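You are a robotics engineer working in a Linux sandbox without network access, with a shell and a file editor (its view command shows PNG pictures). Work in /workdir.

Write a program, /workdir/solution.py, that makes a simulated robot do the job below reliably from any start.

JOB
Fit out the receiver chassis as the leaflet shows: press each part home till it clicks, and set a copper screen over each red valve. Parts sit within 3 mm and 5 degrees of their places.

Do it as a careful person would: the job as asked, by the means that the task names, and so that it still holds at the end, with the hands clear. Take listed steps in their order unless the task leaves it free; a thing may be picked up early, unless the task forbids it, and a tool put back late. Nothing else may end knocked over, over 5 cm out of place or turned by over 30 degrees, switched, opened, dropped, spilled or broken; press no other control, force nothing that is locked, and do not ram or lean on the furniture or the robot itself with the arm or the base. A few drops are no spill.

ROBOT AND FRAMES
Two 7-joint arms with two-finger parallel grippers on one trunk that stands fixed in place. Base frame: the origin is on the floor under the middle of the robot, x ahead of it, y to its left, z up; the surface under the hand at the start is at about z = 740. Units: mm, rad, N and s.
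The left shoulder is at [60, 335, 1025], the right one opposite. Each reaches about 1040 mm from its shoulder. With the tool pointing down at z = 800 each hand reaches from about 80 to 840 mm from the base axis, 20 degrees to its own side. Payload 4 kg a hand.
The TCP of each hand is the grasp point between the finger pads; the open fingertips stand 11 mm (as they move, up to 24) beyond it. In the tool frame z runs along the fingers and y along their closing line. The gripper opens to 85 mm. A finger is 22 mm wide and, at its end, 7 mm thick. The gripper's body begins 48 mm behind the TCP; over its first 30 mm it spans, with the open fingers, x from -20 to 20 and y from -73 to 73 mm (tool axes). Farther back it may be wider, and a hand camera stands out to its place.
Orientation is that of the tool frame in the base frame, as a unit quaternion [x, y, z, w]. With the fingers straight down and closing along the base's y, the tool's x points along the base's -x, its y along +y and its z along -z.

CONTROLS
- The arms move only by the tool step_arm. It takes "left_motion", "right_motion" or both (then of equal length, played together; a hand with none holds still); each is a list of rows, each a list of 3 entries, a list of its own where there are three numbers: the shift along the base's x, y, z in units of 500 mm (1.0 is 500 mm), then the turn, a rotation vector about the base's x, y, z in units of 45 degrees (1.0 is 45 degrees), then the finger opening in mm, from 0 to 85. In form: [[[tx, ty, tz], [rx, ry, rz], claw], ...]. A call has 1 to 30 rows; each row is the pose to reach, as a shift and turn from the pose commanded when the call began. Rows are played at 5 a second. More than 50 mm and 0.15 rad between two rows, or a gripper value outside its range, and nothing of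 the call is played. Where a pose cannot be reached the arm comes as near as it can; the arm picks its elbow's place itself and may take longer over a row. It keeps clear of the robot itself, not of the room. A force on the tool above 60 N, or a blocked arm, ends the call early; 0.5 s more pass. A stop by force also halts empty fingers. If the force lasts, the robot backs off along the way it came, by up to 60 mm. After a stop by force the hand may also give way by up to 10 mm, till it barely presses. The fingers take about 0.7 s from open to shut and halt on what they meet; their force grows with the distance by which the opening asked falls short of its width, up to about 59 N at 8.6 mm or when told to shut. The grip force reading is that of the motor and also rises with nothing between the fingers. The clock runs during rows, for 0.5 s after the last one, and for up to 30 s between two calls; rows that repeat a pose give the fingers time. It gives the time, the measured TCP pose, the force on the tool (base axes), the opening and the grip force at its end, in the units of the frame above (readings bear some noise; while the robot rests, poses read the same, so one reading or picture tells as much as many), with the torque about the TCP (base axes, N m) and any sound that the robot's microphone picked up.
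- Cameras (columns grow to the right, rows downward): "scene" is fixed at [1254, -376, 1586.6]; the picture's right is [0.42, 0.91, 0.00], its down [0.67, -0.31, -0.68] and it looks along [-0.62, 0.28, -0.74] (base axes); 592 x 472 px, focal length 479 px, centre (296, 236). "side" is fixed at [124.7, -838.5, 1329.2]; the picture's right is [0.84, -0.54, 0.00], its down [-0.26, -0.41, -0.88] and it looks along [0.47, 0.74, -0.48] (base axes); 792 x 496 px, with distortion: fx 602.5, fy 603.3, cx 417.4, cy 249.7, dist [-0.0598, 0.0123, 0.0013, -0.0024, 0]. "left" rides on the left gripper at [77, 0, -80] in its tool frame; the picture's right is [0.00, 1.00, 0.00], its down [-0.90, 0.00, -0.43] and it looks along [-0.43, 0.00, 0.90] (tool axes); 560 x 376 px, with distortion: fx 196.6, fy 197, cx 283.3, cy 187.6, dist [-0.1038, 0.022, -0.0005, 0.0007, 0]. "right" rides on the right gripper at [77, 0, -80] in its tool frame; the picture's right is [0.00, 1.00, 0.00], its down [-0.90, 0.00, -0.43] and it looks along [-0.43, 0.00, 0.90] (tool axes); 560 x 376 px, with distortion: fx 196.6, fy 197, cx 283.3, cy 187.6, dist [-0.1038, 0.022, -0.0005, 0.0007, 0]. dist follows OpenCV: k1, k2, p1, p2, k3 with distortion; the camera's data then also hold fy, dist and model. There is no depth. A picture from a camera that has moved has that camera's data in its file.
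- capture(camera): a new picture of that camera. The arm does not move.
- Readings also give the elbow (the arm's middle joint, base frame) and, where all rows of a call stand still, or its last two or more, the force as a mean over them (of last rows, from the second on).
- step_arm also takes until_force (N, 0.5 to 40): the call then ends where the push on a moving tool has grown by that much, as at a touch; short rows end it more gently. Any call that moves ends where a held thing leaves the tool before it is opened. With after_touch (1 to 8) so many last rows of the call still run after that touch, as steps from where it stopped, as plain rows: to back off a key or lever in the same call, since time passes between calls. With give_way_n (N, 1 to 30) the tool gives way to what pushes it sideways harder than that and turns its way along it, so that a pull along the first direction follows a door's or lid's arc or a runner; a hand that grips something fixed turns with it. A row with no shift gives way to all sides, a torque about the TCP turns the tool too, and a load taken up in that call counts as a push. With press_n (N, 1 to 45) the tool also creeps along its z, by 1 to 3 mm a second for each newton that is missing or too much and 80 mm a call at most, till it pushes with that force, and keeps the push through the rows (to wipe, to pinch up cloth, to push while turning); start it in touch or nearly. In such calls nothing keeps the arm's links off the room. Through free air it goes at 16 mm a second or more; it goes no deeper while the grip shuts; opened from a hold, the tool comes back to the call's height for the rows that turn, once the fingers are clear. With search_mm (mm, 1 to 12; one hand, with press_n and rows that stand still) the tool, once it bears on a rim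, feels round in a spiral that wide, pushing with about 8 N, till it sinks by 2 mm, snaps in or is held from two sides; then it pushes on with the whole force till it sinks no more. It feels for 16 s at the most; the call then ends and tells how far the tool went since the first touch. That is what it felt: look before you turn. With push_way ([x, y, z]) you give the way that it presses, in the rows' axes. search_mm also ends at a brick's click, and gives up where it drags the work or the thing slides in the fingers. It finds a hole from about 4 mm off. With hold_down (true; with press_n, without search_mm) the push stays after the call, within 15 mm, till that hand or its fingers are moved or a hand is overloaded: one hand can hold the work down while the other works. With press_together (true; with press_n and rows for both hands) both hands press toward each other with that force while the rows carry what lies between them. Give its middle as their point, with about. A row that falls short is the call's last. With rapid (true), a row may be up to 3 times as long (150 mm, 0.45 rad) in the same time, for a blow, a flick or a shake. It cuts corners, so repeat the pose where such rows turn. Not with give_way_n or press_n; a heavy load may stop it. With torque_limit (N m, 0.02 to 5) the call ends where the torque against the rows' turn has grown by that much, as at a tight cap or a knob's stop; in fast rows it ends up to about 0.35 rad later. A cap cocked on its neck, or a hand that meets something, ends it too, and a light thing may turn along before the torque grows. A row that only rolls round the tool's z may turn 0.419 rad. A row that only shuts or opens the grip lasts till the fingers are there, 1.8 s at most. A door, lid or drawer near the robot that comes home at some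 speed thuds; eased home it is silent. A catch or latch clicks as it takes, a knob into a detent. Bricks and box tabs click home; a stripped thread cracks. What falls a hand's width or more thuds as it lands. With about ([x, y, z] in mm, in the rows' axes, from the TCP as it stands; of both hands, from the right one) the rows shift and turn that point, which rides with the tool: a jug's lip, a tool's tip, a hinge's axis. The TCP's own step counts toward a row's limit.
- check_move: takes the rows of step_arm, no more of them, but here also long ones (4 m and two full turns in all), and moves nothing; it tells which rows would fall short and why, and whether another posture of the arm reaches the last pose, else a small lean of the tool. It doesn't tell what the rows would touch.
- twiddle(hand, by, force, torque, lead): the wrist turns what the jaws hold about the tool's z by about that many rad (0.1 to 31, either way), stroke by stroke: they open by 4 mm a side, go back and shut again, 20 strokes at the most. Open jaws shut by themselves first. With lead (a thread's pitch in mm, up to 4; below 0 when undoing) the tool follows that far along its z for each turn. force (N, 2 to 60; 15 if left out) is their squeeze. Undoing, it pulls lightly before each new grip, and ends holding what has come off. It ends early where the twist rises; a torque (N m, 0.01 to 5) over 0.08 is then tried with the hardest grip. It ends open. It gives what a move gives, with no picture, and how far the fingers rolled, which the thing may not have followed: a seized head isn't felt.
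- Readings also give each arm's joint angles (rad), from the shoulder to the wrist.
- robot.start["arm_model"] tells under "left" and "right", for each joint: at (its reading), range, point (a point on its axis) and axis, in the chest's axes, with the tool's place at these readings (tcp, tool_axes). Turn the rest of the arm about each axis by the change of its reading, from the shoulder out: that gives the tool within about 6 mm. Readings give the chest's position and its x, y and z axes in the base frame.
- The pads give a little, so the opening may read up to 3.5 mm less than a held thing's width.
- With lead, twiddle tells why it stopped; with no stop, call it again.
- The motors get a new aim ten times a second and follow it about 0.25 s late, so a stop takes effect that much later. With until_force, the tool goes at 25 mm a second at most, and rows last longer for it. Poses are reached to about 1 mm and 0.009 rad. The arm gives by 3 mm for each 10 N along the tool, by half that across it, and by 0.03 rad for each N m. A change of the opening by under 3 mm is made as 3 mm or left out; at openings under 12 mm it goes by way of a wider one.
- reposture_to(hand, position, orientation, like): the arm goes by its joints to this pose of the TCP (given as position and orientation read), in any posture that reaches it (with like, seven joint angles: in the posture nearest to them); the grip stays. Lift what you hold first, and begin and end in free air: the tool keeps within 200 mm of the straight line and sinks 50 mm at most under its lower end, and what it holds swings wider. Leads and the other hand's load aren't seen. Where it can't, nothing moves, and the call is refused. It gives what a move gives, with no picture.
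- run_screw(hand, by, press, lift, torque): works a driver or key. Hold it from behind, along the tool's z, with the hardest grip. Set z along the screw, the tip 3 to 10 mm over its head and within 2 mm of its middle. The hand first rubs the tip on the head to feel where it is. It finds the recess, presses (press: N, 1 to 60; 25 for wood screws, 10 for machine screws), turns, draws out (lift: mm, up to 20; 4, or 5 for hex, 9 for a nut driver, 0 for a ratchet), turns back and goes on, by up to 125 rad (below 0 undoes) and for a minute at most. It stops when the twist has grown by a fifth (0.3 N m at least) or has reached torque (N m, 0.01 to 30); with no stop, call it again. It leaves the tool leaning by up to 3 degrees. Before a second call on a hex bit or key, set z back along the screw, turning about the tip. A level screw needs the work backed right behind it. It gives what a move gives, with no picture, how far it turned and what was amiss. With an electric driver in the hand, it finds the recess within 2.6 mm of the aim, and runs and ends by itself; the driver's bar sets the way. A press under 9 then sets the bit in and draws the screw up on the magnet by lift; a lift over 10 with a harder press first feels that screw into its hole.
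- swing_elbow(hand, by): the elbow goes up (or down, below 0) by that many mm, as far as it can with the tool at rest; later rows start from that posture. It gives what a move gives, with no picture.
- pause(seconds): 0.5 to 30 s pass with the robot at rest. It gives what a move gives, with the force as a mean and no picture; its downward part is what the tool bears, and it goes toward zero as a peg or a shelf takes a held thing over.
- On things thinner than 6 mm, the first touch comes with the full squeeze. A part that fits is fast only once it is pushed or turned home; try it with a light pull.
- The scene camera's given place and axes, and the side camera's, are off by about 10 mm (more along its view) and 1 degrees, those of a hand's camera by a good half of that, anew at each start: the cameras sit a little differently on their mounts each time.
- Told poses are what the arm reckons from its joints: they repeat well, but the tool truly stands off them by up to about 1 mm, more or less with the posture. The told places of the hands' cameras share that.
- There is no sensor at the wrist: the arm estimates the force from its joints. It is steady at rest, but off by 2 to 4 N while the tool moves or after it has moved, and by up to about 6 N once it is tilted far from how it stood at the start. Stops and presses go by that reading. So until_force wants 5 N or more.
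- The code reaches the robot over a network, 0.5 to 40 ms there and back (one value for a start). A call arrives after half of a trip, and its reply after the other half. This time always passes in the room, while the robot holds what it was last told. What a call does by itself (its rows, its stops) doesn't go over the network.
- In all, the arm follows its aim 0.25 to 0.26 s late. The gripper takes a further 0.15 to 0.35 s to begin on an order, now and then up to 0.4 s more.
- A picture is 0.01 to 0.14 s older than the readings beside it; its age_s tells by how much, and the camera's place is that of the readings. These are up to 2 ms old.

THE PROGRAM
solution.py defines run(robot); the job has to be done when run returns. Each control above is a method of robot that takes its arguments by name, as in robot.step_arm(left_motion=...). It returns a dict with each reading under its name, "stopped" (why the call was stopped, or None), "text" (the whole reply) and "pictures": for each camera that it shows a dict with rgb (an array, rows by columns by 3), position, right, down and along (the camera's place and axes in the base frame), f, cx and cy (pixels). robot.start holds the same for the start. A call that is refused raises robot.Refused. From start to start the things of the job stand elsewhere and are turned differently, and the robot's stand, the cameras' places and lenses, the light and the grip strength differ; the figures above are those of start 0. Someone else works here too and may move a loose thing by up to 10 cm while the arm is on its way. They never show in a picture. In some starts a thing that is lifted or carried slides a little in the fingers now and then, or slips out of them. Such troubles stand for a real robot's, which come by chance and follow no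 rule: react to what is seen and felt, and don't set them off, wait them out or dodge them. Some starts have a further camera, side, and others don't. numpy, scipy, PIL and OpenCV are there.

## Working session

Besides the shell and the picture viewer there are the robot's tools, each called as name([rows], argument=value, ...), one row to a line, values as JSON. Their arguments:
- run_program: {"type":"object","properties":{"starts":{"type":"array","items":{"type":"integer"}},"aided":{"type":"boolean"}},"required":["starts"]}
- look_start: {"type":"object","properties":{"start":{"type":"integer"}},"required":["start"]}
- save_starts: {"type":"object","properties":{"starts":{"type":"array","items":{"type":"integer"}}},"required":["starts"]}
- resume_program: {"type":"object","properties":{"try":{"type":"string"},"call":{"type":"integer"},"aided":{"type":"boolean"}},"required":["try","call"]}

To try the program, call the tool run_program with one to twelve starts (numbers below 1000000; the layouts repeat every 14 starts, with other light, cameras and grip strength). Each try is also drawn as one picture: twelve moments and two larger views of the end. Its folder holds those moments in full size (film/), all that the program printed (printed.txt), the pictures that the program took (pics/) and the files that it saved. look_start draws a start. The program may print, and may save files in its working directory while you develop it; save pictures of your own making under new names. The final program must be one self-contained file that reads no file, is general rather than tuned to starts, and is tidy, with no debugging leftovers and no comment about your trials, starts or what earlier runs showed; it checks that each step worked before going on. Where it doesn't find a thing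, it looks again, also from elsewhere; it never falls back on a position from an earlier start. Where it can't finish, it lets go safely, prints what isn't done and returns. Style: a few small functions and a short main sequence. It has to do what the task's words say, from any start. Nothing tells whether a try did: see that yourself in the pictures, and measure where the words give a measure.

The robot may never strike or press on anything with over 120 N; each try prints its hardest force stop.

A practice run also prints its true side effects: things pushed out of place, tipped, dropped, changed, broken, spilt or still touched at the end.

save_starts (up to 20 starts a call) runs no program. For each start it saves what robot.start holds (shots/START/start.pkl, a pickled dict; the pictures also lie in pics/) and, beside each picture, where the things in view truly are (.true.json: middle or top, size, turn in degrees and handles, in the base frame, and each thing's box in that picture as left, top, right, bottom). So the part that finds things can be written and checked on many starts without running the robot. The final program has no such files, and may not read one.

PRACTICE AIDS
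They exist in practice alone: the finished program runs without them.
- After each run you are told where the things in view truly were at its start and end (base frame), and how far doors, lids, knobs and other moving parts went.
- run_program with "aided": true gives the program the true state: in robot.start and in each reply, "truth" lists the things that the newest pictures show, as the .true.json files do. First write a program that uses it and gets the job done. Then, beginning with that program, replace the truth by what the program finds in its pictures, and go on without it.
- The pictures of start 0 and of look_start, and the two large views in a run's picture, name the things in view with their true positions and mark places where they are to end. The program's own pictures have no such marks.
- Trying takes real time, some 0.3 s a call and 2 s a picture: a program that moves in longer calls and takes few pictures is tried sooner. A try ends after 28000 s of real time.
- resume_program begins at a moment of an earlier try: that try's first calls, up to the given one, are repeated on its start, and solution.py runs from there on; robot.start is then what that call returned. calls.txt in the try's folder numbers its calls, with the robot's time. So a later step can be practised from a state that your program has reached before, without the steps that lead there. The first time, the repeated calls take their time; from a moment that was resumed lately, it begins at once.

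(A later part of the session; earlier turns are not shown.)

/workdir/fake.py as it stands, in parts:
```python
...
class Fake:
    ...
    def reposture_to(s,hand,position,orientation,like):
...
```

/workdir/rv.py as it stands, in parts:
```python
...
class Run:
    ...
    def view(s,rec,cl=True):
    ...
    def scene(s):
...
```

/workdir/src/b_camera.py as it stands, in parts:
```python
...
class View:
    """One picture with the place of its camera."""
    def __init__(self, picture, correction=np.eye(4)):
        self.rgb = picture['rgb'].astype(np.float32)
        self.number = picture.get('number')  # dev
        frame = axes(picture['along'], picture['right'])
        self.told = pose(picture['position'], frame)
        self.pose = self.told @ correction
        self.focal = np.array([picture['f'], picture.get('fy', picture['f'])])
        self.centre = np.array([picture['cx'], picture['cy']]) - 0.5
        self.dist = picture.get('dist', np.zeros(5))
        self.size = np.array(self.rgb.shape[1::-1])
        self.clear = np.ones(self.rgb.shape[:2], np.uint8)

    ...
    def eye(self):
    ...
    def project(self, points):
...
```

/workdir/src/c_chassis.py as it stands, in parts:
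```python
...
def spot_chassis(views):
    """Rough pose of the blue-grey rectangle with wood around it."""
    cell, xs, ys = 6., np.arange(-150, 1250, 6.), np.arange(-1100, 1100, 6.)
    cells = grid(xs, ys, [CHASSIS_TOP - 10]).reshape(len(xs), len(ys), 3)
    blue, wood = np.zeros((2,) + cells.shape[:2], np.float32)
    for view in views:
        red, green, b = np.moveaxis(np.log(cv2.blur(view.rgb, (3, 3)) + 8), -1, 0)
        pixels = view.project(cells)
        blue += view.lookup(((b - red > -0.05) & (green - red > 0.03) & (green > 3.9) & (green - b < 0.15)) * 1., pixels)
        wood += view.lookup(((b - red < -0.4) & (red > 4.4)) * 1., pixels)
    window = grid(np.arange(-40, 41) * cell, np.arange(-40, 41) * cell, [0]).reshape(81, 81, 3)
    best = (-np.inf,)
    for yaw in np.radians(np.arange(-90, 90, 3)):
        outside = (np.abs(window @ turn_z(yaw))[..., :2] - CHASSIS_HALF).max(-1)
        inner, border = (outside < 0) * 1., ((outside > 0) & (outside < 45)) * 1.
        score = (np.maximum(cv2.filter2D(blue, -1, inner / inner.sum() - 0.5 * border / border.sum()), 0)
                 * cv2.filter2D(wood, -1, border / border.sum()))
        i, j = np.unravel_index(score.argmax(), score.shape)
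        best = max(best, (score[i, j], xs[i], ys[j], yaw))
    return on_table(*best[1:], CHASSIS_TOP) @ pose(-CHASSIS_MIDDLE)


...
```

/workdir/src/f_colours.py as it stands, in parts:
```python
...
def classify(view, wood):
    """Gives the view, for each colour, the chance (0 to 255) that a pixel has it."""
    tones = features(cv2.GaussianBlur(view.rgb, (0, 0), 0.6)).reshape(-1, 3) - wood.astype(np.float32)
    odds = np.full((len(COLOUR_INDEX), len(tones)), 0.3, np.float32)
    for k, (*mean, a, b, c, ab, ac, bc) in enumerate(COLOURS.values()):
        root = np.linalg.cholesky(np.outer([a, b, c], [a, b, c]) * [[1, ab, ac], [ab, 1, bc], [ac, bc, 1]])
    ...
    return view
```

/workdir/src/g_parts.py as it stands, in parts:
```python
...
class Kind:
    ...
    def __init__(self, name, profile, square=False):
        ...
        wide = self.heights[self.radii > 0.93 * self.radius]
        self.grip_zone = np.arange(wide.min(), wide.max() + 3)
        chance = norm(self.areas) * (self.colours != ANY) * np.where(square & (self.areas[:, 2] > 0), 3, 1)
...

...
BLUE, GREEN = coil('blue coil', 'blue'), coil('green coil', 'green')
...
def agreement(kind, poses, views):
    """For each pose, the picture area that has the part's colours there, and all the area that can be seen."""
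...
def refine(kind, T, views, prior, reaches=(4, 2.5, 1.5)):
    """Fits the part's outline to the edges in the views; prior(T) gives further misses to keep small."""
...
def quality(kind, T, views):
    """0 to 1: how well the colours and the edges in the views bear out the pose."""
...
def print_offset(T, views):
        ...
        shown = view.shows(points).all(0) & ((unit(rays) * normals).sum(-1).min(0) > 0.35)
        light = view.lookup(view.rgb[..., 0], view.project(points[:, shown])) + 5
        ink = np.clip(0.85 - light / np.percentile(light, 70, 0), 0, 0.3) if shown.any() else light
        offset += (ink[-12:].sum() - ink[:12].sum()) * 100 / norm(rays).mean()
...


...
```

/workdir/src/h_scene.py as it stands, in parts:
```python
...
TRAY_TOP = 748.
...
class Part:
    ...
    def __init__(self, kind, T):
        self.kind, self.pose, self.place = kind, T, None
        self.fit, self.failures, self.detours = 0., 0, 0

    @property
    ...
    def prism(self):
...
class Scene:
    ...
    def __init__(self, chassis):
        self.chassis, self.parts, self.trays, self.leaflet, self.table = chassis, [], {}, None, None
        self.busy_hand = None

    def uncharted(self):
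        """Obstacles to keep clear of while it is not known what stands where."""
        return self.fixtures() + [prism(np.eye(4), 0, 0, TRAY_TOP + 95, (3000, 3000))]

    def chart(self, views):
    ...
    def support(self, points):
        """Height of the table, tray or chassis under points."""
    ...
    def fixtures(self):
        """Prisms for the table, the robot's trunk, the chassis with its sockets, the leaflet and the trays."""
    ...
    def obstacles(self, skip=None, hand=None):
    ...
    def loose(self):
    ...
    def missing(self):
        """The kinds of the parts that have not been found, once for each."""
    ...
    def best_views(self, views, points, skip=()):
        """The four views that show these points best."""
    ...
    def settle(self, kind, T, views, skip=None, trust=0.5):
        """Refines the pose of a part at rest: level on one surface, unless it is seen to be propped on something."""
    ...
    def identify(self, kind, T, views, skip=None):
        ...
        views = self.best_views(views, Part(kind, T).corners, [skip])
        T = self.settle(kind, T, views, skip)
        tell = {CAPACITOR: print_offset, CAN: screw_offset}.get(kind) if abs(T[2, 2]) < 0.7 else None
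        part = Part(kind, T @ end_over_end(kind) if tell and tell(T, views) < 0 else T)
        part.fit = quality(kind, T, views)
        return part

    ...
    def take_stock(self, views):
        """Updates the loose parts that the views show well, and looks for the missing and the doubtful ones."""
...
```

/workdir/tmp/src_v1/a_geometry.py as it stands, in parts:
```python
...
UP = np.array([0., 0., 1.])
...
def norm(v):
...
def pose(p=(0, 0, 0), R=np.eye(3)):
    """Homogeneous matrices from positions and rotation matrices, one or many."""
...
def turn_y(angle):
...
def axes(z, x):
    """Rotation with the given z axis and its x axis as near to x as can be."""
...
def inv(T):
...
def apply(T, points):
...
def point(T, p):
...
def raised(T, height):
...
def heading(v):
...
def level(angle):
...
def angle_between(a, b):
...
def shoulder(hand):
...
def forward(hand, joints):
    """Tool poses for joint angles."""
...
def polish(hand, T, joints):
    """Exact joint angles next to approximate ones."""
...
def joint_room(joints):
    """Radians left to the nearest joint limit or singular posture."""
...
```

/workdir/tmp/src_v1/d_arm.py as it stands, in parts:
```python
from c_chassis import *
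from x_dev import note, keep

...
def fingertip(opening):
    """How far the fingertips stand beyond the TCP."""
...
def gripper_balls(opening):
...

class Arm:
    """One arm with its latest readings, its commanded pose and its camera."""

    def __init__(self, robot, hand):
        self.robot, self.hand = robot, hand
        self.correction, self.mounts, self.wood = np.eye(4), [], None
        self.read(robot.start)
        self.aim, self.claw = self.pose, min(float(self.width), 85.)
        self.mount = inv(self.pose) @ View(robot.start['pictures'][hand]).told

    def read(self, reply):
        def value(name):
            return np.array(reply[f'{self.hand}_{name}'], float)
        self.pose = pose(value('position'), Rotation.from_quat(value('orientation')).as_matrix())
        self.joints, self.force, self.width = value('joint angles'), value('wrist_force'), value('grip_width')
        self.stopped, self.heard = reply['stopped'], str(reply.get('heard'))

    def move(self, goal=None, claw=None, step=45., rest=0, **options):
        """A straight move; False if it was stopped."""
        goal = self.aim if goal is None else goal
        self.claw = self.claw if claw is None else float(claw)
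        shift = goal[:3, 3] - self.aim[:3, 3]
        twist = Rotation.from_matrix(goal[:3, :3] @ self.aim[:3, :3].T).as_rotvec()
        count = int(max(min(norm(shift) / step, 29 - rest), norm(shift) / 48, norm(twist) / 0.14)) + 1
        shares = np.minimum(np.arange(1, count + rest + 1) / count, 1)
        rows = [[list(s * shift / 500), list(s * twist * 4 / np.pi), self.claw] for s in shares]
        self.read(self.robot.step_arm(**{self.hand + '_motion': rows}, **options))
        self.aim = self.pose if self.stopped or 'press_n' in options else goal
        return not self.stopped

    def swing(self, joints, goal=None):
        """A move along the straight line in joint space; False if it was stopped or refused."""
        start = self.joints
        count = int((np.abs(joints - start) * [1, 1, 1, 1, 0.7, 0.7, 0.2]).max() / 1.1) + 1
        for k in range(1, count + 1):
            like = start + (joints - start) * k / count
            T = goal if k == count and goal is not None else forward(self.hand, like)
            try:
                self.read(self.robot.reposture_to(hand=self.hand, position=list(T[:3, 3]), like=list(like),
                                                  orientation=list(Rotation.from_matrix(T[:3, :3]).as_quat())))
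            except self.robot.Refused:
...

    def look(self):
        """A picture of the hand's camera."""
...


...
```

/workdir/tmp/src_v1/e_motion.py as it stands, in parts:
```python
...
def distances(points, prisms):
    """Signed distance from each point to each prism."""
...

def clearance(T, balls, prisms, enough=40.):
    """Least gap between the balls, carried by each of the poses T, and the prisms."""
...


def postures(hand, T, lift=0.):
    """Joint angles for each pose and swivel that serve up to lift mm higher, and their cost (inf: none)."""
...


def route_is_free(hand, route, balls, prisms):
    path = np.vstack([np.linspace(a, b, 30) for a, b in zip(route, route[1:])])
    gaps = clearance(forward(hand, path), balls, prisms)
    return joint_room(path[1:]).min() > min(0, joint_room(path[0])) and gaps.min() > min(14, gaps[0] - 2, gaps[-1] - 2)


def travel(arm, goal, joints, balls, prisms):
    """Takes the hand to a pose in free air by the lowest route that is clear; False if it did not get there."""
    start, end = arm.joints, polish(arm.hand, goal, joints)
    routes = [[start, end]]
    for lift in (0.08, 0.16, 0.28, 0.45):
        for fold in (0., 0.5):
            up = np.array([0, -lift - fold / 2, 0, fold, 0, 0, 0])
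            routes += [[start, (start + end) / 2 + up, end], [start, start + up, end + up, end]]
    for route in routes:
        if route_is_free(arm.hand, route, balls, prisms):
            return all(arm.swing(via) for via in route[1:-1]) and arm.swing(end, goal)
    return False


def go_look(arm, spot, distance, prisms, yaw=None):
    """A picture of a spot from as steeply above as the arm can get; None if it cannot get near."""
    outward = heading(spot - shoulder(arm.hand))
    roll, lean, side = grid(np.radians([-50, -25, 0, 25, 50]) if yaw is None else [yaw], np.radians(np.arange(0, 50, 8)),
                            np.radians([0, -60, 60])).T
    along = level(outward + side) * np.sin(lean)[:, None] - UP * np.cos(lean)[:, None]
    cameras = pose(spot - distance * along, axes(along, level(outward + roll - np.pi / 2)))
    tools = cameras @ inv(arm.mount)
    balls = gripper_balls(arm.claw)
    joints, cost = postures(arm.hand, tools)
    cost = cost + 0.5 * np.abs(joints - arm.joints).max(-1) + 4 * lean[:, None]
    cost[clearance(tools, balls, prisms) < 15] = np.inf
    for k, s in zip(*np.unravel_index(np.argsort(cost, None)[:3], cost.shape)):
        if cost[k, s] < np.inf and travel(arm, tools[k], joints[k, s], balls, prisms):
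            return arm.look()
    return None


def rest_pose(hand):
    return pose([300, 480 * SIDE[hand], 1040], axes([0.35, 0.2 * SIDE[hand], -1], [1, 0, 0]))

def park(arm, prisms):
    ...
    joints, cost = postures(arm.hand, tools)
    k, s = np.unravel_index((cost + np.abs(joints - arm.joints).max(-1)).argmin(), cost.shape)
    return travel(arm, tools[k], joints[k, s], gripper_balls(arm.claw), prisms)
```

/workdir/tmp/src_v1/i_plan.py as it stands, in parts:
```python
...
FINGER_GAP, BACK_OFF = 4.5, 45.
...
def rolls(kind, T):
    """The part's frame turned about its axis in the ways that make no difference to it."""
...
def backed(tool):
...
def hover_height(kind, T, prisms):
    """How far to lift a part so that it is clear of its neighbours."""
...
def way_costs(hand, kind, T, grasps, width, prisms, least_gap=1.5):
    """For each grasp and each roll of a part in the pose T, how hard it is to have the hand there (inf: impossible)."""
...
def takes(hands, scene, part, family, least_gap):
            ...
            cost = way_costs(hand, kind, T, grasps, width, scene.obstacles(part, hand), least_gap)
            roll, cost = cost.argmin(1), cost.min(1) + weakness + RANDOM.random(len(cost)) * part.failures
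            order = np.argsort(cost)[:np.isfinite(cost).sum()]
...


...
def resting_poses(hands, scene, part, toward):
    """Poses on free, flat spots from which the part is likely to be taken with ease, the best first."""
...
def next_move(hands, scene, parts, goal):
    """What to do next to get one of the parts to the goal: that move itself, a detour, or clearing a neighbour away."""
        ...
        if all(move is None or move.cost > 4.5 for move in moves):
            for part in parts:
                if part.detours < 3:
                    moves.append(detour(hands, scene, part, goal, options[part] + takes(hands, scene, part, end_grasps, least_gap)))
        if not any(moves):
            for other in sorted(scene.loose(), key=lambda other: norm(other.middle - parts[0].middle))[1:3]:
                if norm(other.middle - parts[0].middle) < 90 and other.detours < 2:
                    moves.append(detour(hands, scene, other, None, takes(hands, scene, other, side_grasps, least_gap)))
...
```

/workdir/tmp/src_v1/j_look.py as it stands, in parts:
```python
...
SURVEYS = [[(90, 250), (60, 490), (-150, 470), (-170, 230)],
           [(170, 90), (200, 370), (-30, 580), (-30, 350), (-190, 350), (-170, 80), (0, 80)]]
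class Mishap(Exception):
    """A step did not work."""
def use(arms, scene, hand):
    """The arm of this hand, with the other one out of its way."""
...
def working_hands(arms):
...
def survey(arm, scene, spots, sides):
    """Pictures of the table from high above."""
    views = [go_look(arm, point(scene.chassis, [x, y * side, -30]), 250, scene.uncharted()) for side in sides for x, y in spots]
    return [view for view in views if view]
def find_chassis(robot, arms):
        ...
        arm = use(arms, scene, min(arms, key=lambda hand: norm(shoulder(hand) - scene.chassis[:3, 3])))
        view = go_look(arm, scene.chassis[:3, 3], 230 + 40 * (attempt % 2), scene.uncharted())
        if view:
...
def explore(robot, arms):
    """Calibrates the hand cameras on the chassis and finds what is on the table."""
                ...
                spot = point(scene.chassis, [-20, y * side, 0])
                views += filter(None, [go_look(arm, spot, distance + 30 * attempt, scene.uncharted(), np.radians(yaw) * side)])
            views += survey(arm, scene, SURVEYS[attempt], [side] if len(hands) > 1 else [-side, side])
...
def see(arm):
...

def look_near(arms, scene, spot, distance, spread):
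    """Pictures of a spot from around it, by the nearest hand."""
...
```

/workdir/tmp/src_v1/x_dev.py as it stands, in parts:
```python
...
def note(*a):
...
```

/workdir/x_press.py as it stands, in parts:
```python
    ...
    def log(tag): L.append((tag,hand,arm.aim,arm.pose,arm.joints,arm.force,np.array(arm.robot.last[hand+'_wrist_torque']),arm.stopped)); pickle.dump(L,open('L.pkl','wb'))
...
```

View /workdir/tmp/a.png

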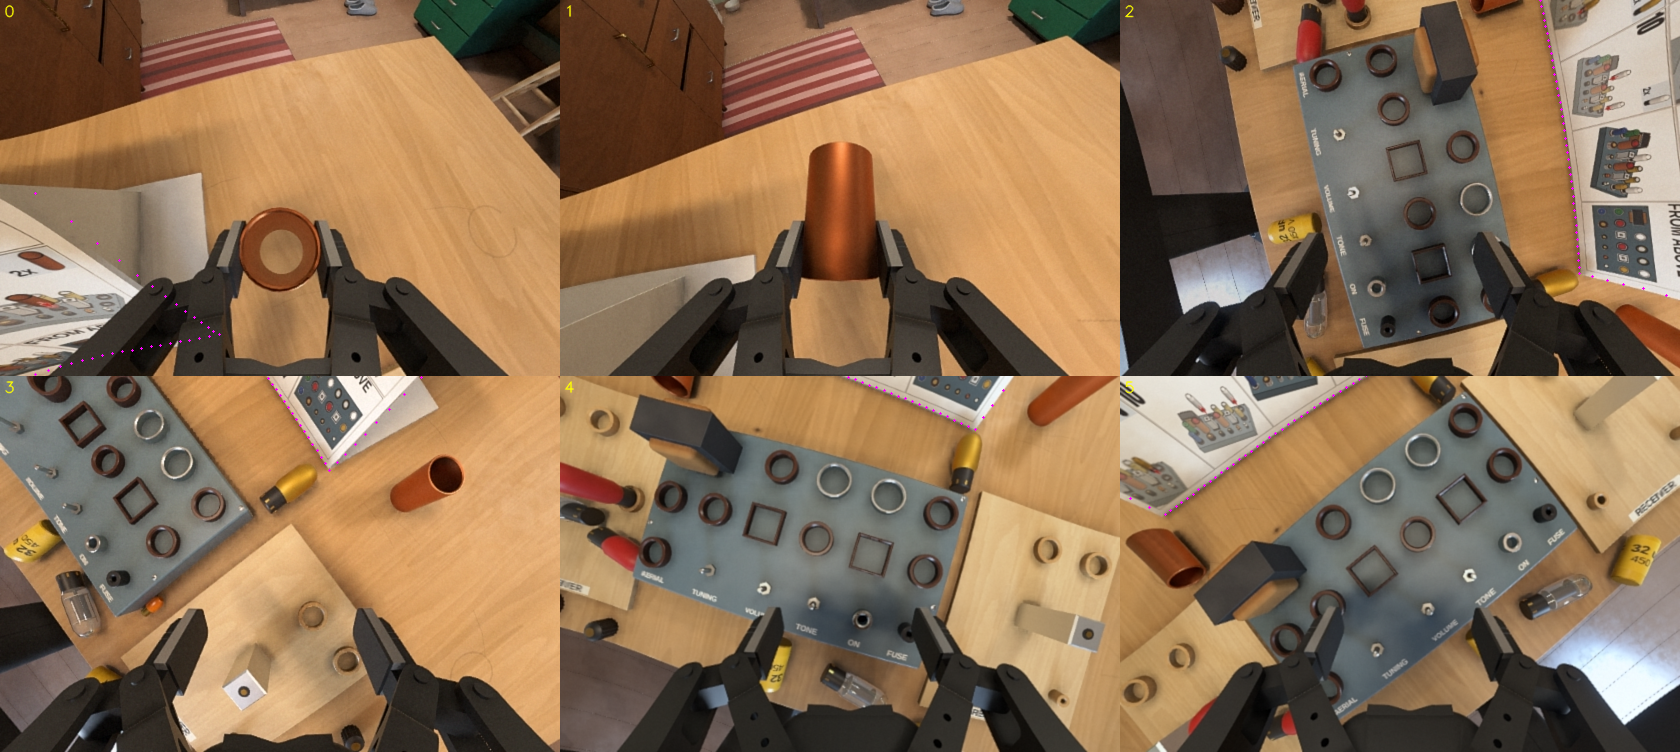

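```bash
cd /workdir/src; python - <<'E'
import re
def sub(f,a,b,n=1):
    s=open(f).read(); assert s.count(a)>=1,(f,a); open(f,'w').write(s.replace(a,b))
# pictures stay bytes
sub('b_camera.py',"picture['rgb'].astype(np.float32)","np.ascontiguousarray(picture['rgb'], np.uint8)")
sub('c_chassis.py',"np.log(cv2.blur(view.rgb, (3, 3)) + 8)","np.log(cv2.blur(np.float32(view.rgb), (3, 3)) + 8)")
sub('f_colours.py',"cv2.GaussianBlur(view.rgb, (0, 0), 0.6)","cv2.GaussianBlur(np.float32(view.rgb), (0, 0), 0.6)")
sub('g_parts.py',"view.project(points[:, shown])) + 5\n","view.project(points[:, shown])) + 5.\n")
sub('g_parts.py',"np.arange(wide.min(), wide.max() + 3)","np.arange(wide.min(), wide.max() + 1)")

s=open('d_arm.py').read()
a=s.index('class Arm:'); b=s.index('    def look(self):')
s=s[:a]+'''class Arm:
    """One arm with its latest readings, its commanded pose and its camera."""

    def __init__(self, robot, hand):
        self.robot, self.hand, self.clicked = robot, hand, False
        self.correction, self.mounts, self.wood = np.eye(4), [], None
        self.read(robot.start)
        self.aim, self.claw = self.pose, min(float(self.width), 85.)
        self.mount = inv(self.pose) @ View(robot.start['pictures'][hand]).told

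    def read(self, reply):
        def value(name):
            return np.array(reply[f'{self.hand}_{name}'], float)
        self.pose = pose(value('position'), Rotation.from_quat(value('orientation')).as_matrix())
        self.joints, self.force, self.width = value('joint angles'), value('wrist_force'), value('grip_width')
        self.stopped = reply['stopped']
        self.clicked |= 'snap' in str(reply.get('heard'))

    @property
    def loaded(self):
        return self.width > self.claw + 3

    def give(self, force):
        """How far a force on the tool pushes it off its aim."""
        out = level(heading(self.pose[:3, 3] - shoulder(self.hand)))
        return force * [0.6, 0.6, 0.52] + 0.16 * (out * force[2] + UP * (out @ force))

    def move(self, goal=None, claw=None, step=45., rest=0, **options):
        """A straight move; False if it was stopped."""
        goal = self.aim if goal is None else goal
        self.claw = self.claw if claw is None else float(claw)
        shift = goal[:3, 3] - self.aim[:3, 3]
        twist = Rotation.from_matrix(goal[:3, :3] @ self.aim[:3, :3].T).as_rotvec()
        count = int(max(min(norm(shift) / step, 29 - rest), norm(shift) / 48, norm(twist) / 0.14)) + 1
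        shares = np.minimum(np.arange(1, count + rest + 1) / count, 1)
        rows = [[list(s * shift / 500), list(s * twist * 4 / np.pi), self.claw] for s in shares]
        self.read(self.robot.step_arm(**{self.hand + '_motion': rows}, **options))
        self.aim = self.pose if self.stopped else pose(-self.give(self.force)) @ self.pose if 'press_n' in options else goal
        return not self.stopped

    def swing(self, joints, goal=None, splits=4):
        """A move along the straight line in joint space, in short legs; False if it was stopped or refused."""
        path = forward(self.hand, np.linspace(self.joints, joints, 9))
        goal, tcp = path[-1] if goal is None else goal, path[:, :3, 3]
        far = (np.abs(joints - self.joints) * [1, 1, 1, 1, 0.7, 0.7, 0.2]).max()
        bow, sag = norm(tcp - np.linspace(tcp[0], tcp[-1], 9)).max(), tcp[[0, -1], 2].min() - tcp[:, 2].min()
        if splits == 0 or (far < 1.1 and bow < 110 and sag < 30):
            try:
                self.read(self.robot.reposture_to(hand=self.hand, position=list(goal[:3, 3]), like=list(joints),
                                                  orientation=list(Rotation.from_matrix(goal[:3, :3]).as_quat())))
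                self.aim = self.pose if self.stopped else goal
                return not self.stopped
            except self.robot.Refused:
                if splits == 0 or far < 0.3:
                    return False
        return self.swing((self.joints + joints) / 2, None, splits - 1) and self.swing(joints, goal, splits - 1)

'''+s[b:]
s=s.replace("from x_dev import note, keep","from x_dev import note, keep, truth_of")
open('d_arm.py','w').write(s)

s=open('e_motion.py').read()
a=s.index('def route_is_free'); b=s.index('def go_look')
s=s[:a]+'''def route_is_free(hand, route, balls, prisms):
    """Whether the hand keeps well clear of all things, or at least gains room as it leaves the ends of the route."""
    path = np.vstack([np.linspace(a, b, 40) for a, b in zip(route, route[1:])])
    tools = forward(hand, path)
    gaps, tcp = clearance(tools, balls, prisms), tools[:, :3, 3]
    needed = np.min([gaps[k] - 2 + 0.1 * np.maximum(norm(tcp - tcp[k]) - 40, 0) for k in (0, -1)], 0)
    return joint_room(path[1:]).min() > min(0, joint_room(path[0])) and (gaps > np.minimum(needed, 20)).all()


def routes(start, end):
    """Ways through joint space, the lowest first."""
    yield [start, end]
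    for lift in (0.08, 0.16, 0.28, 0.45):
        for fold in (0., 0.5):
            up = np.array([0, -lift - fold / 2, 0, fold, 0, 0, 0])
            yield [start, (start + end) / 2 + up, end]
            yield [start, start + up, end + up, end]


def travel(arm, choices, balls, prisms):
    """Takes the hand through free air to the first choice (tool pose, joints) that it can get to; False if to none."""
    for goal, joints in choices:
        route = next((route for route in routes(arm.joints, polish(arm.hand, goal, joints))
                      if route_is_free(arm.hand, route, balls, prisms)), None)
        if route is None:
            note('  no route', goal[:3, 3])  # dev
            continue
        arm.stopped = None
        if all(arm.swing(via) for via in route[1:-1]) and arm.swing(route[-1], goal):
            return True
        if arm.stopped:
            break
    return False


def easiest(tools, joints, cost):
    """The choices of tool pose and joints that cost least."""
    return [(tools[k], joints[k, s]) for k, s in zip(*np.unravel_index(np.argsort(cost, None)[:5], cost.shape)) if cost[k, s] < np.inf]


'''+s[b:]
s=s.replace('''    for k, s in zip(*np.unravel_index(np.argsort(cost, None)[:3], cost.shape)):
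        if cost[k, s] < np.inf and travel(arm, tools[k], joints[k, s], balls, prisms):
            return arm.look()
    return None
''','''    return arm.look() if travel(arm, easiest(tools, joints, cost), balls, prisms) else None
''')
s=s.replace('''    k, s = np.unravel_index((cost + np.abs(joints - arm.joints).max(-1)).argmin(), cost.shape)
    return travel(arm, tools[k], joints[k, s], gripper_balls(arm.claw), prisms)
''','''    return travel(arm, easiest(tools, joints, cost + np.abs(joints - arm.joints).max(-1)), gripper_balls(arm.claw), prisms)
''')
open('e_motion.py','w').write(s)

sub('h_scene.py','''        self.kind, self.pose, self.place = kind, T, None
        self.fit, self.failures, self.detours = 0., 0, 0
''','''        self.kind, self.pose, self.place, self.fit = kind, T, None, 0.
''')
sub('h_scene.py','''        self.busy_hand = None

    def uncharted(self):
        """Obstacles to keep clear of while it is not known what stands where."""
        return self.fixtures() + [prism(np.eye(4), 0, 0, TRAY_TOP + 95, (3000, 3000))]
''','''        self.busy_hand, self.setbacks, self.detours = None, 0, 0

    def uncharted(self, hand=None):
        """Obstacles to keep clear of where it is not known what stands there."""
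        return self.obstacles(None, hand) + [prism(np.eye(4), 0, 0, TRAY_TOP + 90, (3000, 3000))]
''')
sub('h_scene.py','''        T = self.settle(kind, T, views, skip)
        tell =''','''        T = self.settle(kind, T, views, skip)
        if abs(T[2, 2]) < 0.7 and kind in (BLUE, GREEN):
            flipped = self.settle(kind, T @ pose(2 * kind.grip_zone.mean() * UP, turn_y(np.pi)), views, skip)
            T = max(T, flipped, key=lambda T: quality(kind, T, views))
        tell =''')
sub('i_plan.py',"RANDOM.random(len(cost)) * part.failures","RANDOM.random(len(cost)) * scene.setbacks")
sub('i_plan.py',"""            for part in parts:
                if part.detours < 3:
                    moves.append(""","""            for part in parts if scene.detours < 3 else []:
                moves.append(""")
sub('i_plan.py',"other.detours < 2","scene.detours < 5")
E
grep -n "moves.append(detour(hands, scene, part" i_plan.py
```

```text
150:                moves.append(detour(hands, scene, part, goal, options[part] + takes(hands, scene, part, end_grasps, least_gap)))
```

```bash
cd /workdir/src; python - <<'E'
def sub(f,a,b,n=1):
    s=open(f).read(); assert s.count(a)>=1,(f,a); open(f,'w').write(s.replace(a,b))
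s=open('e_motion.py').read()
a=s.index('def clearance('); b=s.index('def postures')
s=s[:a]+'''def gaps_to(T, balls, prisms, enough=40.):
    """For each prism, its least gap to the balls as each of the poses T carries them."""
    centres = apply(T.reshape(-1, 4, 4), balls[:, :3])
    gaps = np.full((len(prisms), len(centres)), enough)
    for gap, obstacle in zip(gaps, np.asarray(prisms)):
        extent = np.hypot(obstacle[3], obstacle[4]) + obstacle[5] + enough + balls[:, 3]
        near = ((centres[..., 2] < obstacle[6] + abs(obstacle[7]) * obstacle[3] + enough + balls[:, 3])
                & (np.abs(centres[..., 0] - obstacle[0]) < extent) & (np.abs(centres[..., 1] - obstacle[1]) < extent))
        rows, columns = np.nonzero(near)
        np.minimum.at(gap, rows, distances(centres[rows, columns], [obstacle])[:, 0] - balls[columns, 3])
    return gaps.reshape((len(prisms),) + T.shape[:-2])


def clearance(T, balls, prisms, enough=40.):
    return gaps_to(T, balls, prisms, enough).min(0)


'''+s[b:]
s=s.replace('''    gaps, tcp = clearance(tools, balls, prisms), tools[:, :3, 3]
    needed = np.min([gaps[k] - 2 +''','''    gaps, tcp = gaps_to(tools, balls, prisms), tools[:, :3, 3]
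    needed = np.min([gaps[:, [k]] - 2 +''')
open('e_motion.py','w').write(s)

s=open('j_look.py').read()
s=s.replace("250, scene.uncharted())","250, scene.uncharted(arm.hand))").replace("(attempt % 2), scene.uncharted())","(attempt % 2), scene.uncharted(arm.hand))").replace("distance + 30 * attempt, scene.uncharted(),","distance + 30 * attempt, scene.uncharted(hand),")
a=s.index('def look_near')
s=s[:a]+'''def look_near(arms, scene, spot):
    """Takes stock of what lies around a spot, from three sides."""
    arm = use(arms, scene, min(working_hands(arms), key=lambda hand: norm(shoulder(hand) - spot) - 150 * (hand == scene.busy_hand)))
    spot, outward = np.r_[spot[:2], scene.support(spot[None]) + 15], heading(spot - shoulder(arm.hand))
    views = [go_look(arm, spot + 55 * level(outward + angle), 240, scene.uncharted(arm.hand)) for angle in (-1.2, np.pi, 1.2)]
    views = [classify(view, arm.wood) for view in views if view]
    known = list(scene.parts)  # dev
    if views:
        scene.take_stock(views)
    for part in scene.parts:  # dev
        if part not in known or norm(part.middle - spot) < 30:  # dev
            keep('again', part.kind, part.pose, views)  # dev
            note('  near:', part.kind.name, part.middle, part.pose[:3, 2] * 10, part.fit, truth_of(part.kind, part.pose))  # dev
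    note('  looked', len(views), 'missing', [k.name for k in scene.missing()])  # dev


def look_everywhere(arms, scene, kind):
    """Surveys the whole table again, from new places first, until no part of this kind is missing."""
    hands = working_hands(arms)
    for spots in SURVEYS[::-1]:
        for hand in sorted(hands, key=lambda hand: hand != scene.busy_hand):
            if kind in scene.missing():
                arm = use(arms, scene, hand)
                views = survey(arm, scene, spots, [SIDE[hand]] if len(hands) > 1 else [-1, 1])
                scene.take_stock([classify(view, arm.wood) for view in views])
                note('everywhere; missing', [k.name for k in scene.missing()])  # dev


def look_closely(scene, part, T, views):
    """The pose of a part, expected at T, as close views show it."""
    kind, views = part.kind, scene.best_views(views, part.corners, [part])
    found = scene.settle(kind, T, views, part)
    matching, seen = agreement(kind, T, views)
    keep('close', kind, found, views, nominal=T)  # dev
    note('  close', point(found, kind.middle) - part.middle, np.degrees(angle_between(found[:3, 2], T[:3, 2])), 'q', quality(kind, found, views), matching / seen, truth_of(kind, found))  # dev
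    if quality(kind, found, views) > POOR_FIT:
        return found if kind.square else pose(found[:3, 3], axes(found[:3, 2], T[:3, 0]))
    if matching < 0.4 * seen:
        raise Mishap('the part is not where it was')
    return T


def held_grasp(arm, kind, grasp):
    """The grasp as the hand's camera shows it."""
    view = see(arm)

    def prior(T):
        return apply(inv(view.tool) @ T, [[0, 0, 0], 2 * kind.middle, [kind.radius, 0, 0]])[:, 1] * 4
    T = refine(kind, view.tool @ inv(grasp), [view], prior)
    keep('held', kind, T, [view], nominal=view.tool @ inv(grasp))  # dev
    D = inv(view.tool @ inv(grasp)) @ T  # dev
    note('  held', D[:3, 3], 'tilt', np.degrees(D[:2, 2]), 'q', quality(kind, view.tool @ inv(grasp), [view]), quality(kind, T, [view]), truth_of(kind, view.tool @ inv(grasp), True))  # dev
    return grasp


def check_seat(arm, scene, part):
    """Measures how a fitted part stands; False if it is not seen at its place."""
    seat, kind = scene.seat(part.place), part.kind
    views = scene.best_views([see(arm)], part.corners, [part])
    part.pose = refine(kind, part.pose, views, lambda T: (T[:3, 3] - seat[:3, 3]) * [8, 8, 4], (5, 3, 2, 1.5))
    part.fit = quality(kind, part.pose, views)
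    keep('seat', kind, part.pose, views, seat=seat)  # dev
    note('  seat', point(inv(seat), part.pose[:3, 3]), 'tilt', np.degrees(part.pose[:2, 2]), 'q', part.fit, truth_of(kind, seat))  # dev
    return part.fit > 0.3
'''
open('j_look.py','w').write(s)
E
cat > k_act.py <<'E'
from j_look import *

# ------------------------------------------------------------------ handling


def hover(arm, scene, part, tool, lift, balls):
    """Brings the hand above a tool pose."""
    joints, cost = postures(arm.hand, tool[None], lift)
    choices = easiest([raised(tool, lift)], joints, cost + 0.4 * np.abs(joints - arm.joints).max(-1))
    if not travel(arm, choices, balls, scene.obstacles(part, arm.hand)):
        raise Mishap('the hand did not get there')


def rise(arm, height):
    """Straight up, slowly at first."""
    return arm.move(raised(arm.aim, 14), step=4) and arm.move(raised(arm.aim, height - 14), step=15)


def bear(arm, tool, push):
    """Bears down with about this force and with none sideways; gives the height that is left above the tool pose."""
    arm.move(pose(arm.pose[:3, 3] - arm.give(push * UP), tool[:3, :3]), step=3, rest=1)
    note('    bear', push, 'CLICK' if arm.clicked else '', arm.pose[:3, 3] - tool[:3, 3], arm.force)  # dev
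    return arm.pose[2, 3] - tool[2, 3]


def holding(arm, move):
    return arm.loaded and move.width - 3 < arm.width < move.width + 2.5


def grip(arm, scene, move):
    """Goes to the part, looks at it closely, takes it and lifts it."""
    part, opening = move.part, move.width + 2 * FINGER_GAP
    lift = hover_height(part.kind, move.start, scene.obstacles(part))
    arm.move(claw=opening)
    hover(arm, scene, None, move.start @ move.grasp, lift, gripper_balls(opening))
    views = [see(arm)]
    if not arm.move(backed(move.start @ move.grasp), step=10, until_force=12):
        raise Mishap('something is in the way')
    part.pose = look_closely(scene, part, move.start, views + [see(arm)])
    tool = part.pose @ move.grasp
    planned, now = clearance(np.array([move.start @ move.grasp, tool]), gripper_balls(opening), scene.obstacles(part))
    if now < min(planned - 2.5, 0):
        raise Mishap('no room for the fingers')
    arm.move(backed(tool))
    if not arm.move(tool, step=4, until_force=7) and norm(arm.pose[:3, 3] - tool[:3, 3]) > 2.5:
        note('  blocked', arm.pose[:3, 3] - tool[:3, 3], arm.force)  # dev
        arm.move(backed(tool), step=10)
        raise Mishap('the fingers met something')
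    arm.move(claw=max(move.width - 13, 0), rest=4)
    note('  width', arm.width, arm.pose[:3, 3] - tool[:3, 3], arm.force)  # dev
    if not holding(arm, move):
        arm.move(claw=max(opening, arm.width + 4), rest=4)
        raise Mishap('the fingers did not close on the part')
    rise(arm, lift)


def carry(arm, scene, move, goal):
    """Takes the held part to above the goal, turned as suits the arm best; gives the goal so turned."""
    part, kind = move.part, move.part.kind
    prisms = scene.obstacles(part, arm.hand)
    lift, frames = hover_height(kind, goal, prisms), rolls(kind, goal)
    cost = way_costs(arm.hand, kind, goal, move.grasp[None], move.width, prisms)[0]
    cost += 0.3 * np.abs(postures(arm.hand, frames @ move.grasp, lift)[0] - arm.joints).max(-1).min(-1)
    if not holding(arm, move) or cost.min() == np.inf:
        raise Mishap('the part cannot be carried on')
    load = np.c_[apply(inv(move.grasp), np.linspace(0.1, 0.9, 5)[:, None] * kind.length * UP), np.full(5, kind.radius)]
    hover(arm, scene, part, frames[cost.argmin()] @ move.grasp, lift, np.r_[gripper_balls(move.width), load])
    if not holding(arm, move):
        raise Mishap('the part slipped')
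    return frames[cost.argmin()]


def release(arm, scene, part):
    arm.move(claw=min(max(arm.width + 2 * FINGER_GAP, arm.claw), 85) if arm.loaded else None, rest=4)
    rise(arm, hover_height(part.kind, part.pose, scene.obstacles(part)))


def lay_down(arm, scene, move, goal):
    """Carries the held part to a resting pose, lowers it until it rests there, and lets go."""
    goal = carry(arm, scene, move, goal)
    tool = goal @ move.grasp
    if arm.move(raised(tool, 15), step=10, until_force=8):
        arm.move(raised(tool, -4), step=2, until_force=5)
    note('  laid', arm.pose[:3, 3] - tool[:3, 3], arm.force)  # dev
    bear(arm, tool, 0)
    move.part.pose = goal
    release(arm, scene, move.part)


def press(arm, tool, pushes):
    """Bears down harder and harder till the part clicks or yields too far; then eases off."""
    for push in pushes:
        if arm.clicked or bear(arm, tool, push) < -3.5:
            break
    bear(arm, tool, 0)
    bear(arm, tool, 0)


def insert(arm, tool, place):
    """Lowers the held part into or over its socket and presses it home; False if it does not go in."""
    entry, arm.clicked = place.rim - place.seat, False
    if arm.move(raised(tool, (RED.length if place.kind is SCREEN else entry) + 10), step=10, until_force=8):
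        arm.move(raised(tool, -3), step=3, until_force=6)
    note('  down', 'CLICK' if arm.clicked else '', arm.pose[:3, 3] - tool[:3, 3], arm.force)  # dev
    if not arm.loaded or arm.pose[2, 3] - tool[2, 3] > entry + 20:
        return False
    bear(arm, tool, 10)
    inside = bear(arm, tool, 12) < entry - 3 or arm.clicked
    if not inside:
        bear(arm, tool, 0)
        inside = not arm.move(rest=4, press_n=12, search_mm=6, push_way=[0, 0, -1]) and 'it sank' in arm.stopped
        note('  search', 'CLICK' if arm.clicked else '', arm.pose[:3, 3] - tool[:3, 3], arm.force, arm.stopped[:160] if arm.stopped else None)  # dev
    press(arm, tool, range(18, 49, 6) if inside and place.kind is not SCREEN else [])
    return inside or arm.clicked


def press_top(arm, scene, part):
    """Presses on a part that stands in its socket, with the closed fingertips."""
    slants = np.radians([0, 15, -15, 30, -30])
    grasps = pose(part.kind.length * UP, turn_y(np.pi - slants)) @ pose(np.outer(np.sign(slants), [-9, 0, 0]) - fingertip(0) * UP)
    prisms = scene.obstacles(part, arm.hand)
    cost = way_costs(arm.hand, part.kind, part.pose, grasps, -2 * FINGER_GAP, prisms) + 5 * np.abs(slants)[:, None]
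    tools = rolls(part.kind, part.pose) @ grasps[:, None]
    tool = tools[np.unravel_index((cost + angle_between(tools[..., :3, 1], arm.pose[:3, 1]) / 3).argmin(), cost.shape)]
    arm.move(claw=0, rest=3)
    hover(arm, scene, None, tool, 45, gripper_balls(0))
    if arm.move(raised(tool, 14), step=10, until_force=8):
        arm.move(raised(tool, -5), step=2, until_force=6)
    note('  top', 'CLICK' if arm.clicked else '', arm.pose[:3, 3] - tool[:3, 3], arm.force)  # dev
    press(arm, tool, range(12, 55, 7))
    rise(arm, 60)


def install(arm, scene, move, place):
    """Carries the held part to its place and seats it there."""
    part = move.part
    goal = carry(arm, scene, move, move.goal)
    above = arm.aim
    if not insert(arm, goal @ held_grasp(arm, part.kind, move.grasp), place):
        rise(arm, above[2, 3] - arm.aim[2, 3])
        raise Mishap('the part did not go in')
    part.pose = goal
    release(arm, scene, part)
    if not arm.clicked and part.kind is not SCREEN:
        press_top(arm, scene, part)
        if not arm.clicked:
            raise Mishap('the part did not click')
    part.place = place
    check_seat(arm, scene, part)


def let_go(arm, scene, move):
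    """Frees the hand after a mishap; what it still holds is set down first."""
    part = move.part
    for goal in (resting_poses([arm.hand], scene, part, arm.pose[:3, 3]) + [move.start]) if holding(arm, move) else []:
        with suppress(Mishap):
            return lay_down(arm, scene, move, goal)
    if arm.claw < move.width:
        part.pose = arm.pose @ inv(move.grasp)
    if arm.loaded:
        arm.move(raised(arm.pose, TABLE - arm.pose[2, 3]), step=5, until_force=6)
        arm.move(claw=min(arm.width + 2 * FINGER_GAP, 85), rest=4)
    rise(arm, max(TABLE + 130 - arm.pose[2, 3], 15))


def perform(arms, scene, move, place):
    """Carries out one move, which ends in the place if one is given; then finds the part again unless it is seated."""
    arm, part = use(arms, scene, move.hand), move.part
    try:
        grip(arm, scene, move)
        if place:
            return install(arm, scene, move, place)
        lay_down(arm, scene, move, move.goal)
        scene.detours += 1
    except Mishap as mishap:
        note('  MISHAP', mishap)  # dev
        scene.setbacks += 1
        let_go(arm, scene, move)
        scene.parts.remove(part)
    look_near(arms, scene, part.middle)


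def fill(arms, scene, place):
    """Gets a part of the right kind into a place."""
    goal, scene.setbacks, scene.detours = scene.seat(place), 0, 0
    while scene.setbacks < 7 and not any(part.place is place for part in scene.parts):
        if not any(part.kind is place.kind for part in scene.loose()):
            look_everywhere(arms, scene, place.kind)
        parts = [part for part in scene.loose() if part.kind is place.kind]
        move = next_move(working_hands(arms), scene, parts, goal) if parts else None
        if move:
            note(move.part.kind.name, move.hand, 'fit' if move.goal is goal else 'detour', move.part.middle, 'axis', move.start[:3, 2] * 10, 'angle', np.degrees(np.arccos(-move.grasp[2, 2])) * np.sign(move.grasp[2, 0] + 1e-6), move.grasp[:3, 3], move.cost)  # dev
            perform(arms, scene, move, place if move.goal is goal else None)
        else:
            note('NO MOVE', place.kind.name, [part.middle for part in parts])  # dev
            scene.setbacks += 3
            for part in parts:
                look_near(arms, scene, part.middle)


def run(robot, only=None):
    arms = {hand: Arm(robot, hand) for hand in SIDE}
    scene = explore(robot, arms)
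    for place in PLACES:
        if only is None or PLACES.index(place) in only:  # dev
            fill(arms, scene, place)
    print('fitted', [PLACES.index(part.place) for part in scene.parts if part.place])
    for arm in arms.values():
        park(arm, scene.uncharted())
    note('done')  # dev
E
sed -i '1a from contextlib import suppress' k_act.py
cat > x_dev.py <<'E'
import time,pickle,numpy as np
np.set_printoptions(suppress=True,precision=1,linewidth=200)
ST={'t':0,'n':0,'truth':None,'on':False}
NAMES={'smoothing capacitor':'capacitor','square filter can':'square can'}
def note(*a):
    if not ST['on']: return
    with open('log.txt','a') as f: print(f"{ST['t']:.0f}#{ST['n']}",*[f'{x:.2f}' if isinstance(x,(float,np.floating)) else x for x in a],file=f)
def keep(tag,kind,T,views,**k):
    if not ST['on']: return
    with open('fits.pkl','ab') as f: pickle.dump(dict(tag=tag,t=ST['t'],kind=kind and kind.name,T=T,views=[(v.number,v.pose,v.tool,v.opening,v.hand,getattr(v,'wood',None)) for v in views],**k),f)
def truth_of(kind,T,local=False):
    ts=[t for t in ST['truth'] or [] if NAMES.get(t['name'],t['name'])==kind.name]
    if not ts: return ''
    m=T[:3,:3]@kind.middle+T[:3,3]; t=min(ts,key=lambda t:np.linalg.norm(t['centre']-m)); d=np.array(t['centre'])-m
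    return f"| true {d@T[:3,:3] if local else d} tilt {t['tilt']}"
class Rec:
    def __init__(s,robot): s.r=robot; s.start=robot.start; s.Refused=robot.Refused; ST['on']=True; s.k=0; s.last=robot.start
    def __getattr__(s,n):
        def f(**k):
            ST['n']+=1
            try: r=getattr(s.r,n)(**k)
            except s.Refused as e: note('REFUSED',n,str(e)[:200],s.joints(k),np.array(k.get('like',[0])).round(2).tolist()); raise
            if n=='capture':
                p=r['pictures'][k['camera']]; p['number']=s.k; s.k+=1; ST['truth']=r.get('truth')
                with open('pics.pkl','ab') as f: pickle.dump((p,r.get('truth')),f)
            else:
                before=s.joints(k); ST['t']=r['time_s']; s.last=r
                if r['stopped'] and not ('search_mm' in k or 'until_force' in k and 'left the tool' not in r['stopped'] and 'limit' not in r['stopped'] and 'blocked' not in r['stopped']): note('STOP',n,r['stopped'][:110],before,s.joints(k),np.array(k.get('like',[0])).round(2).tolist())
            if r.get('heard') and r['heard']!='snap': note('HEARD',r['heard'])
            if 'short' in r['text'] : note('SHORT',[l for l in r['text'].split('\n') if 'short' in l][0][:200])
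            return r
        return f
    def joints(s,k): return s.last[k.get('hand','left' if 'left_motion' in k else 'right')+'_joint angles']
E
cd ..; cat > solution.py <<'E'
import os
os.environ['OMP_NUM_THREADS']=os.environ['OPENBLAS_NUM_THREADS']='1'
import sys; sys.path.insert(0,'/workdir/src')
import k_act, x_dev, traceback, cv2
cv2.setNumThreads(1)
def run(robot):
    k=int(os.getcwd().split('start')[1])
    try: k_act.run(x_dev.Rec(robot),[[0,1,3,4],[5,7,11,13],[3,4,9,16],[2,8,10,15]][k%4])
    except Exception: x_dev.note(traceback.format_exc()); print('crashed')
E
cat fake.py | head -60; python -m pyflakes src/*.py 2>/dev/null | grep -v "may be undefined\|unable to detect" | head
```

```text
import sys; sys.path.insert(0,'/workdir/src')
from x_collect import *
class Fake:
    class Refused(Exception): pass
    def __init__(s,k): s.start=pickle.load(open(f'/workdir/shots/{k}/start.pkl','rb')); s.st=dict(s.start)
    def reposture_to(s,hand,position,orientation,like):
        dq=np.abs(np.array(like)-s.st[hand+'_joint angles']).max()
        s.st=dict(s.st); s.st.update({hand+'_position':position,hand+'_orientation':orientation,hand+'_joint angles':like,'time_s':s.st['time_s']+dq/.337+.5})
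        print(hand,np.round(position),np.array(like),round(s.st['time_s'])); return s.st
    def capture(s,camera): return dict(s.start)
for k in (3,12):
    r=Fake(k); chassis=spot_chassis([View(p) for p in r.start['pictures'].values()])
    for h in SIDE:
        arm=Arm(r,h); arm.look=lambda:1; s=SIDE[h]
        for y,yaw,d in((-70,55,200),(0,-5,195),(90,-75,200)): print(go_look(arm,point(chassis,[-20,y*s,0]),d,uncharted(chassis),np.radians(yaw)*s))
        for side in ([s] if k!=12 else [-s,s]):
          for x,y in((90,250),(60,490),(-150,470),(-170,230)): print(go_look(arm,point(chassis,[x,y*side,-30]),250,uncharted(chassis)))
        print(park(arm,uncharted(chassis)))
        if k==12: break
```

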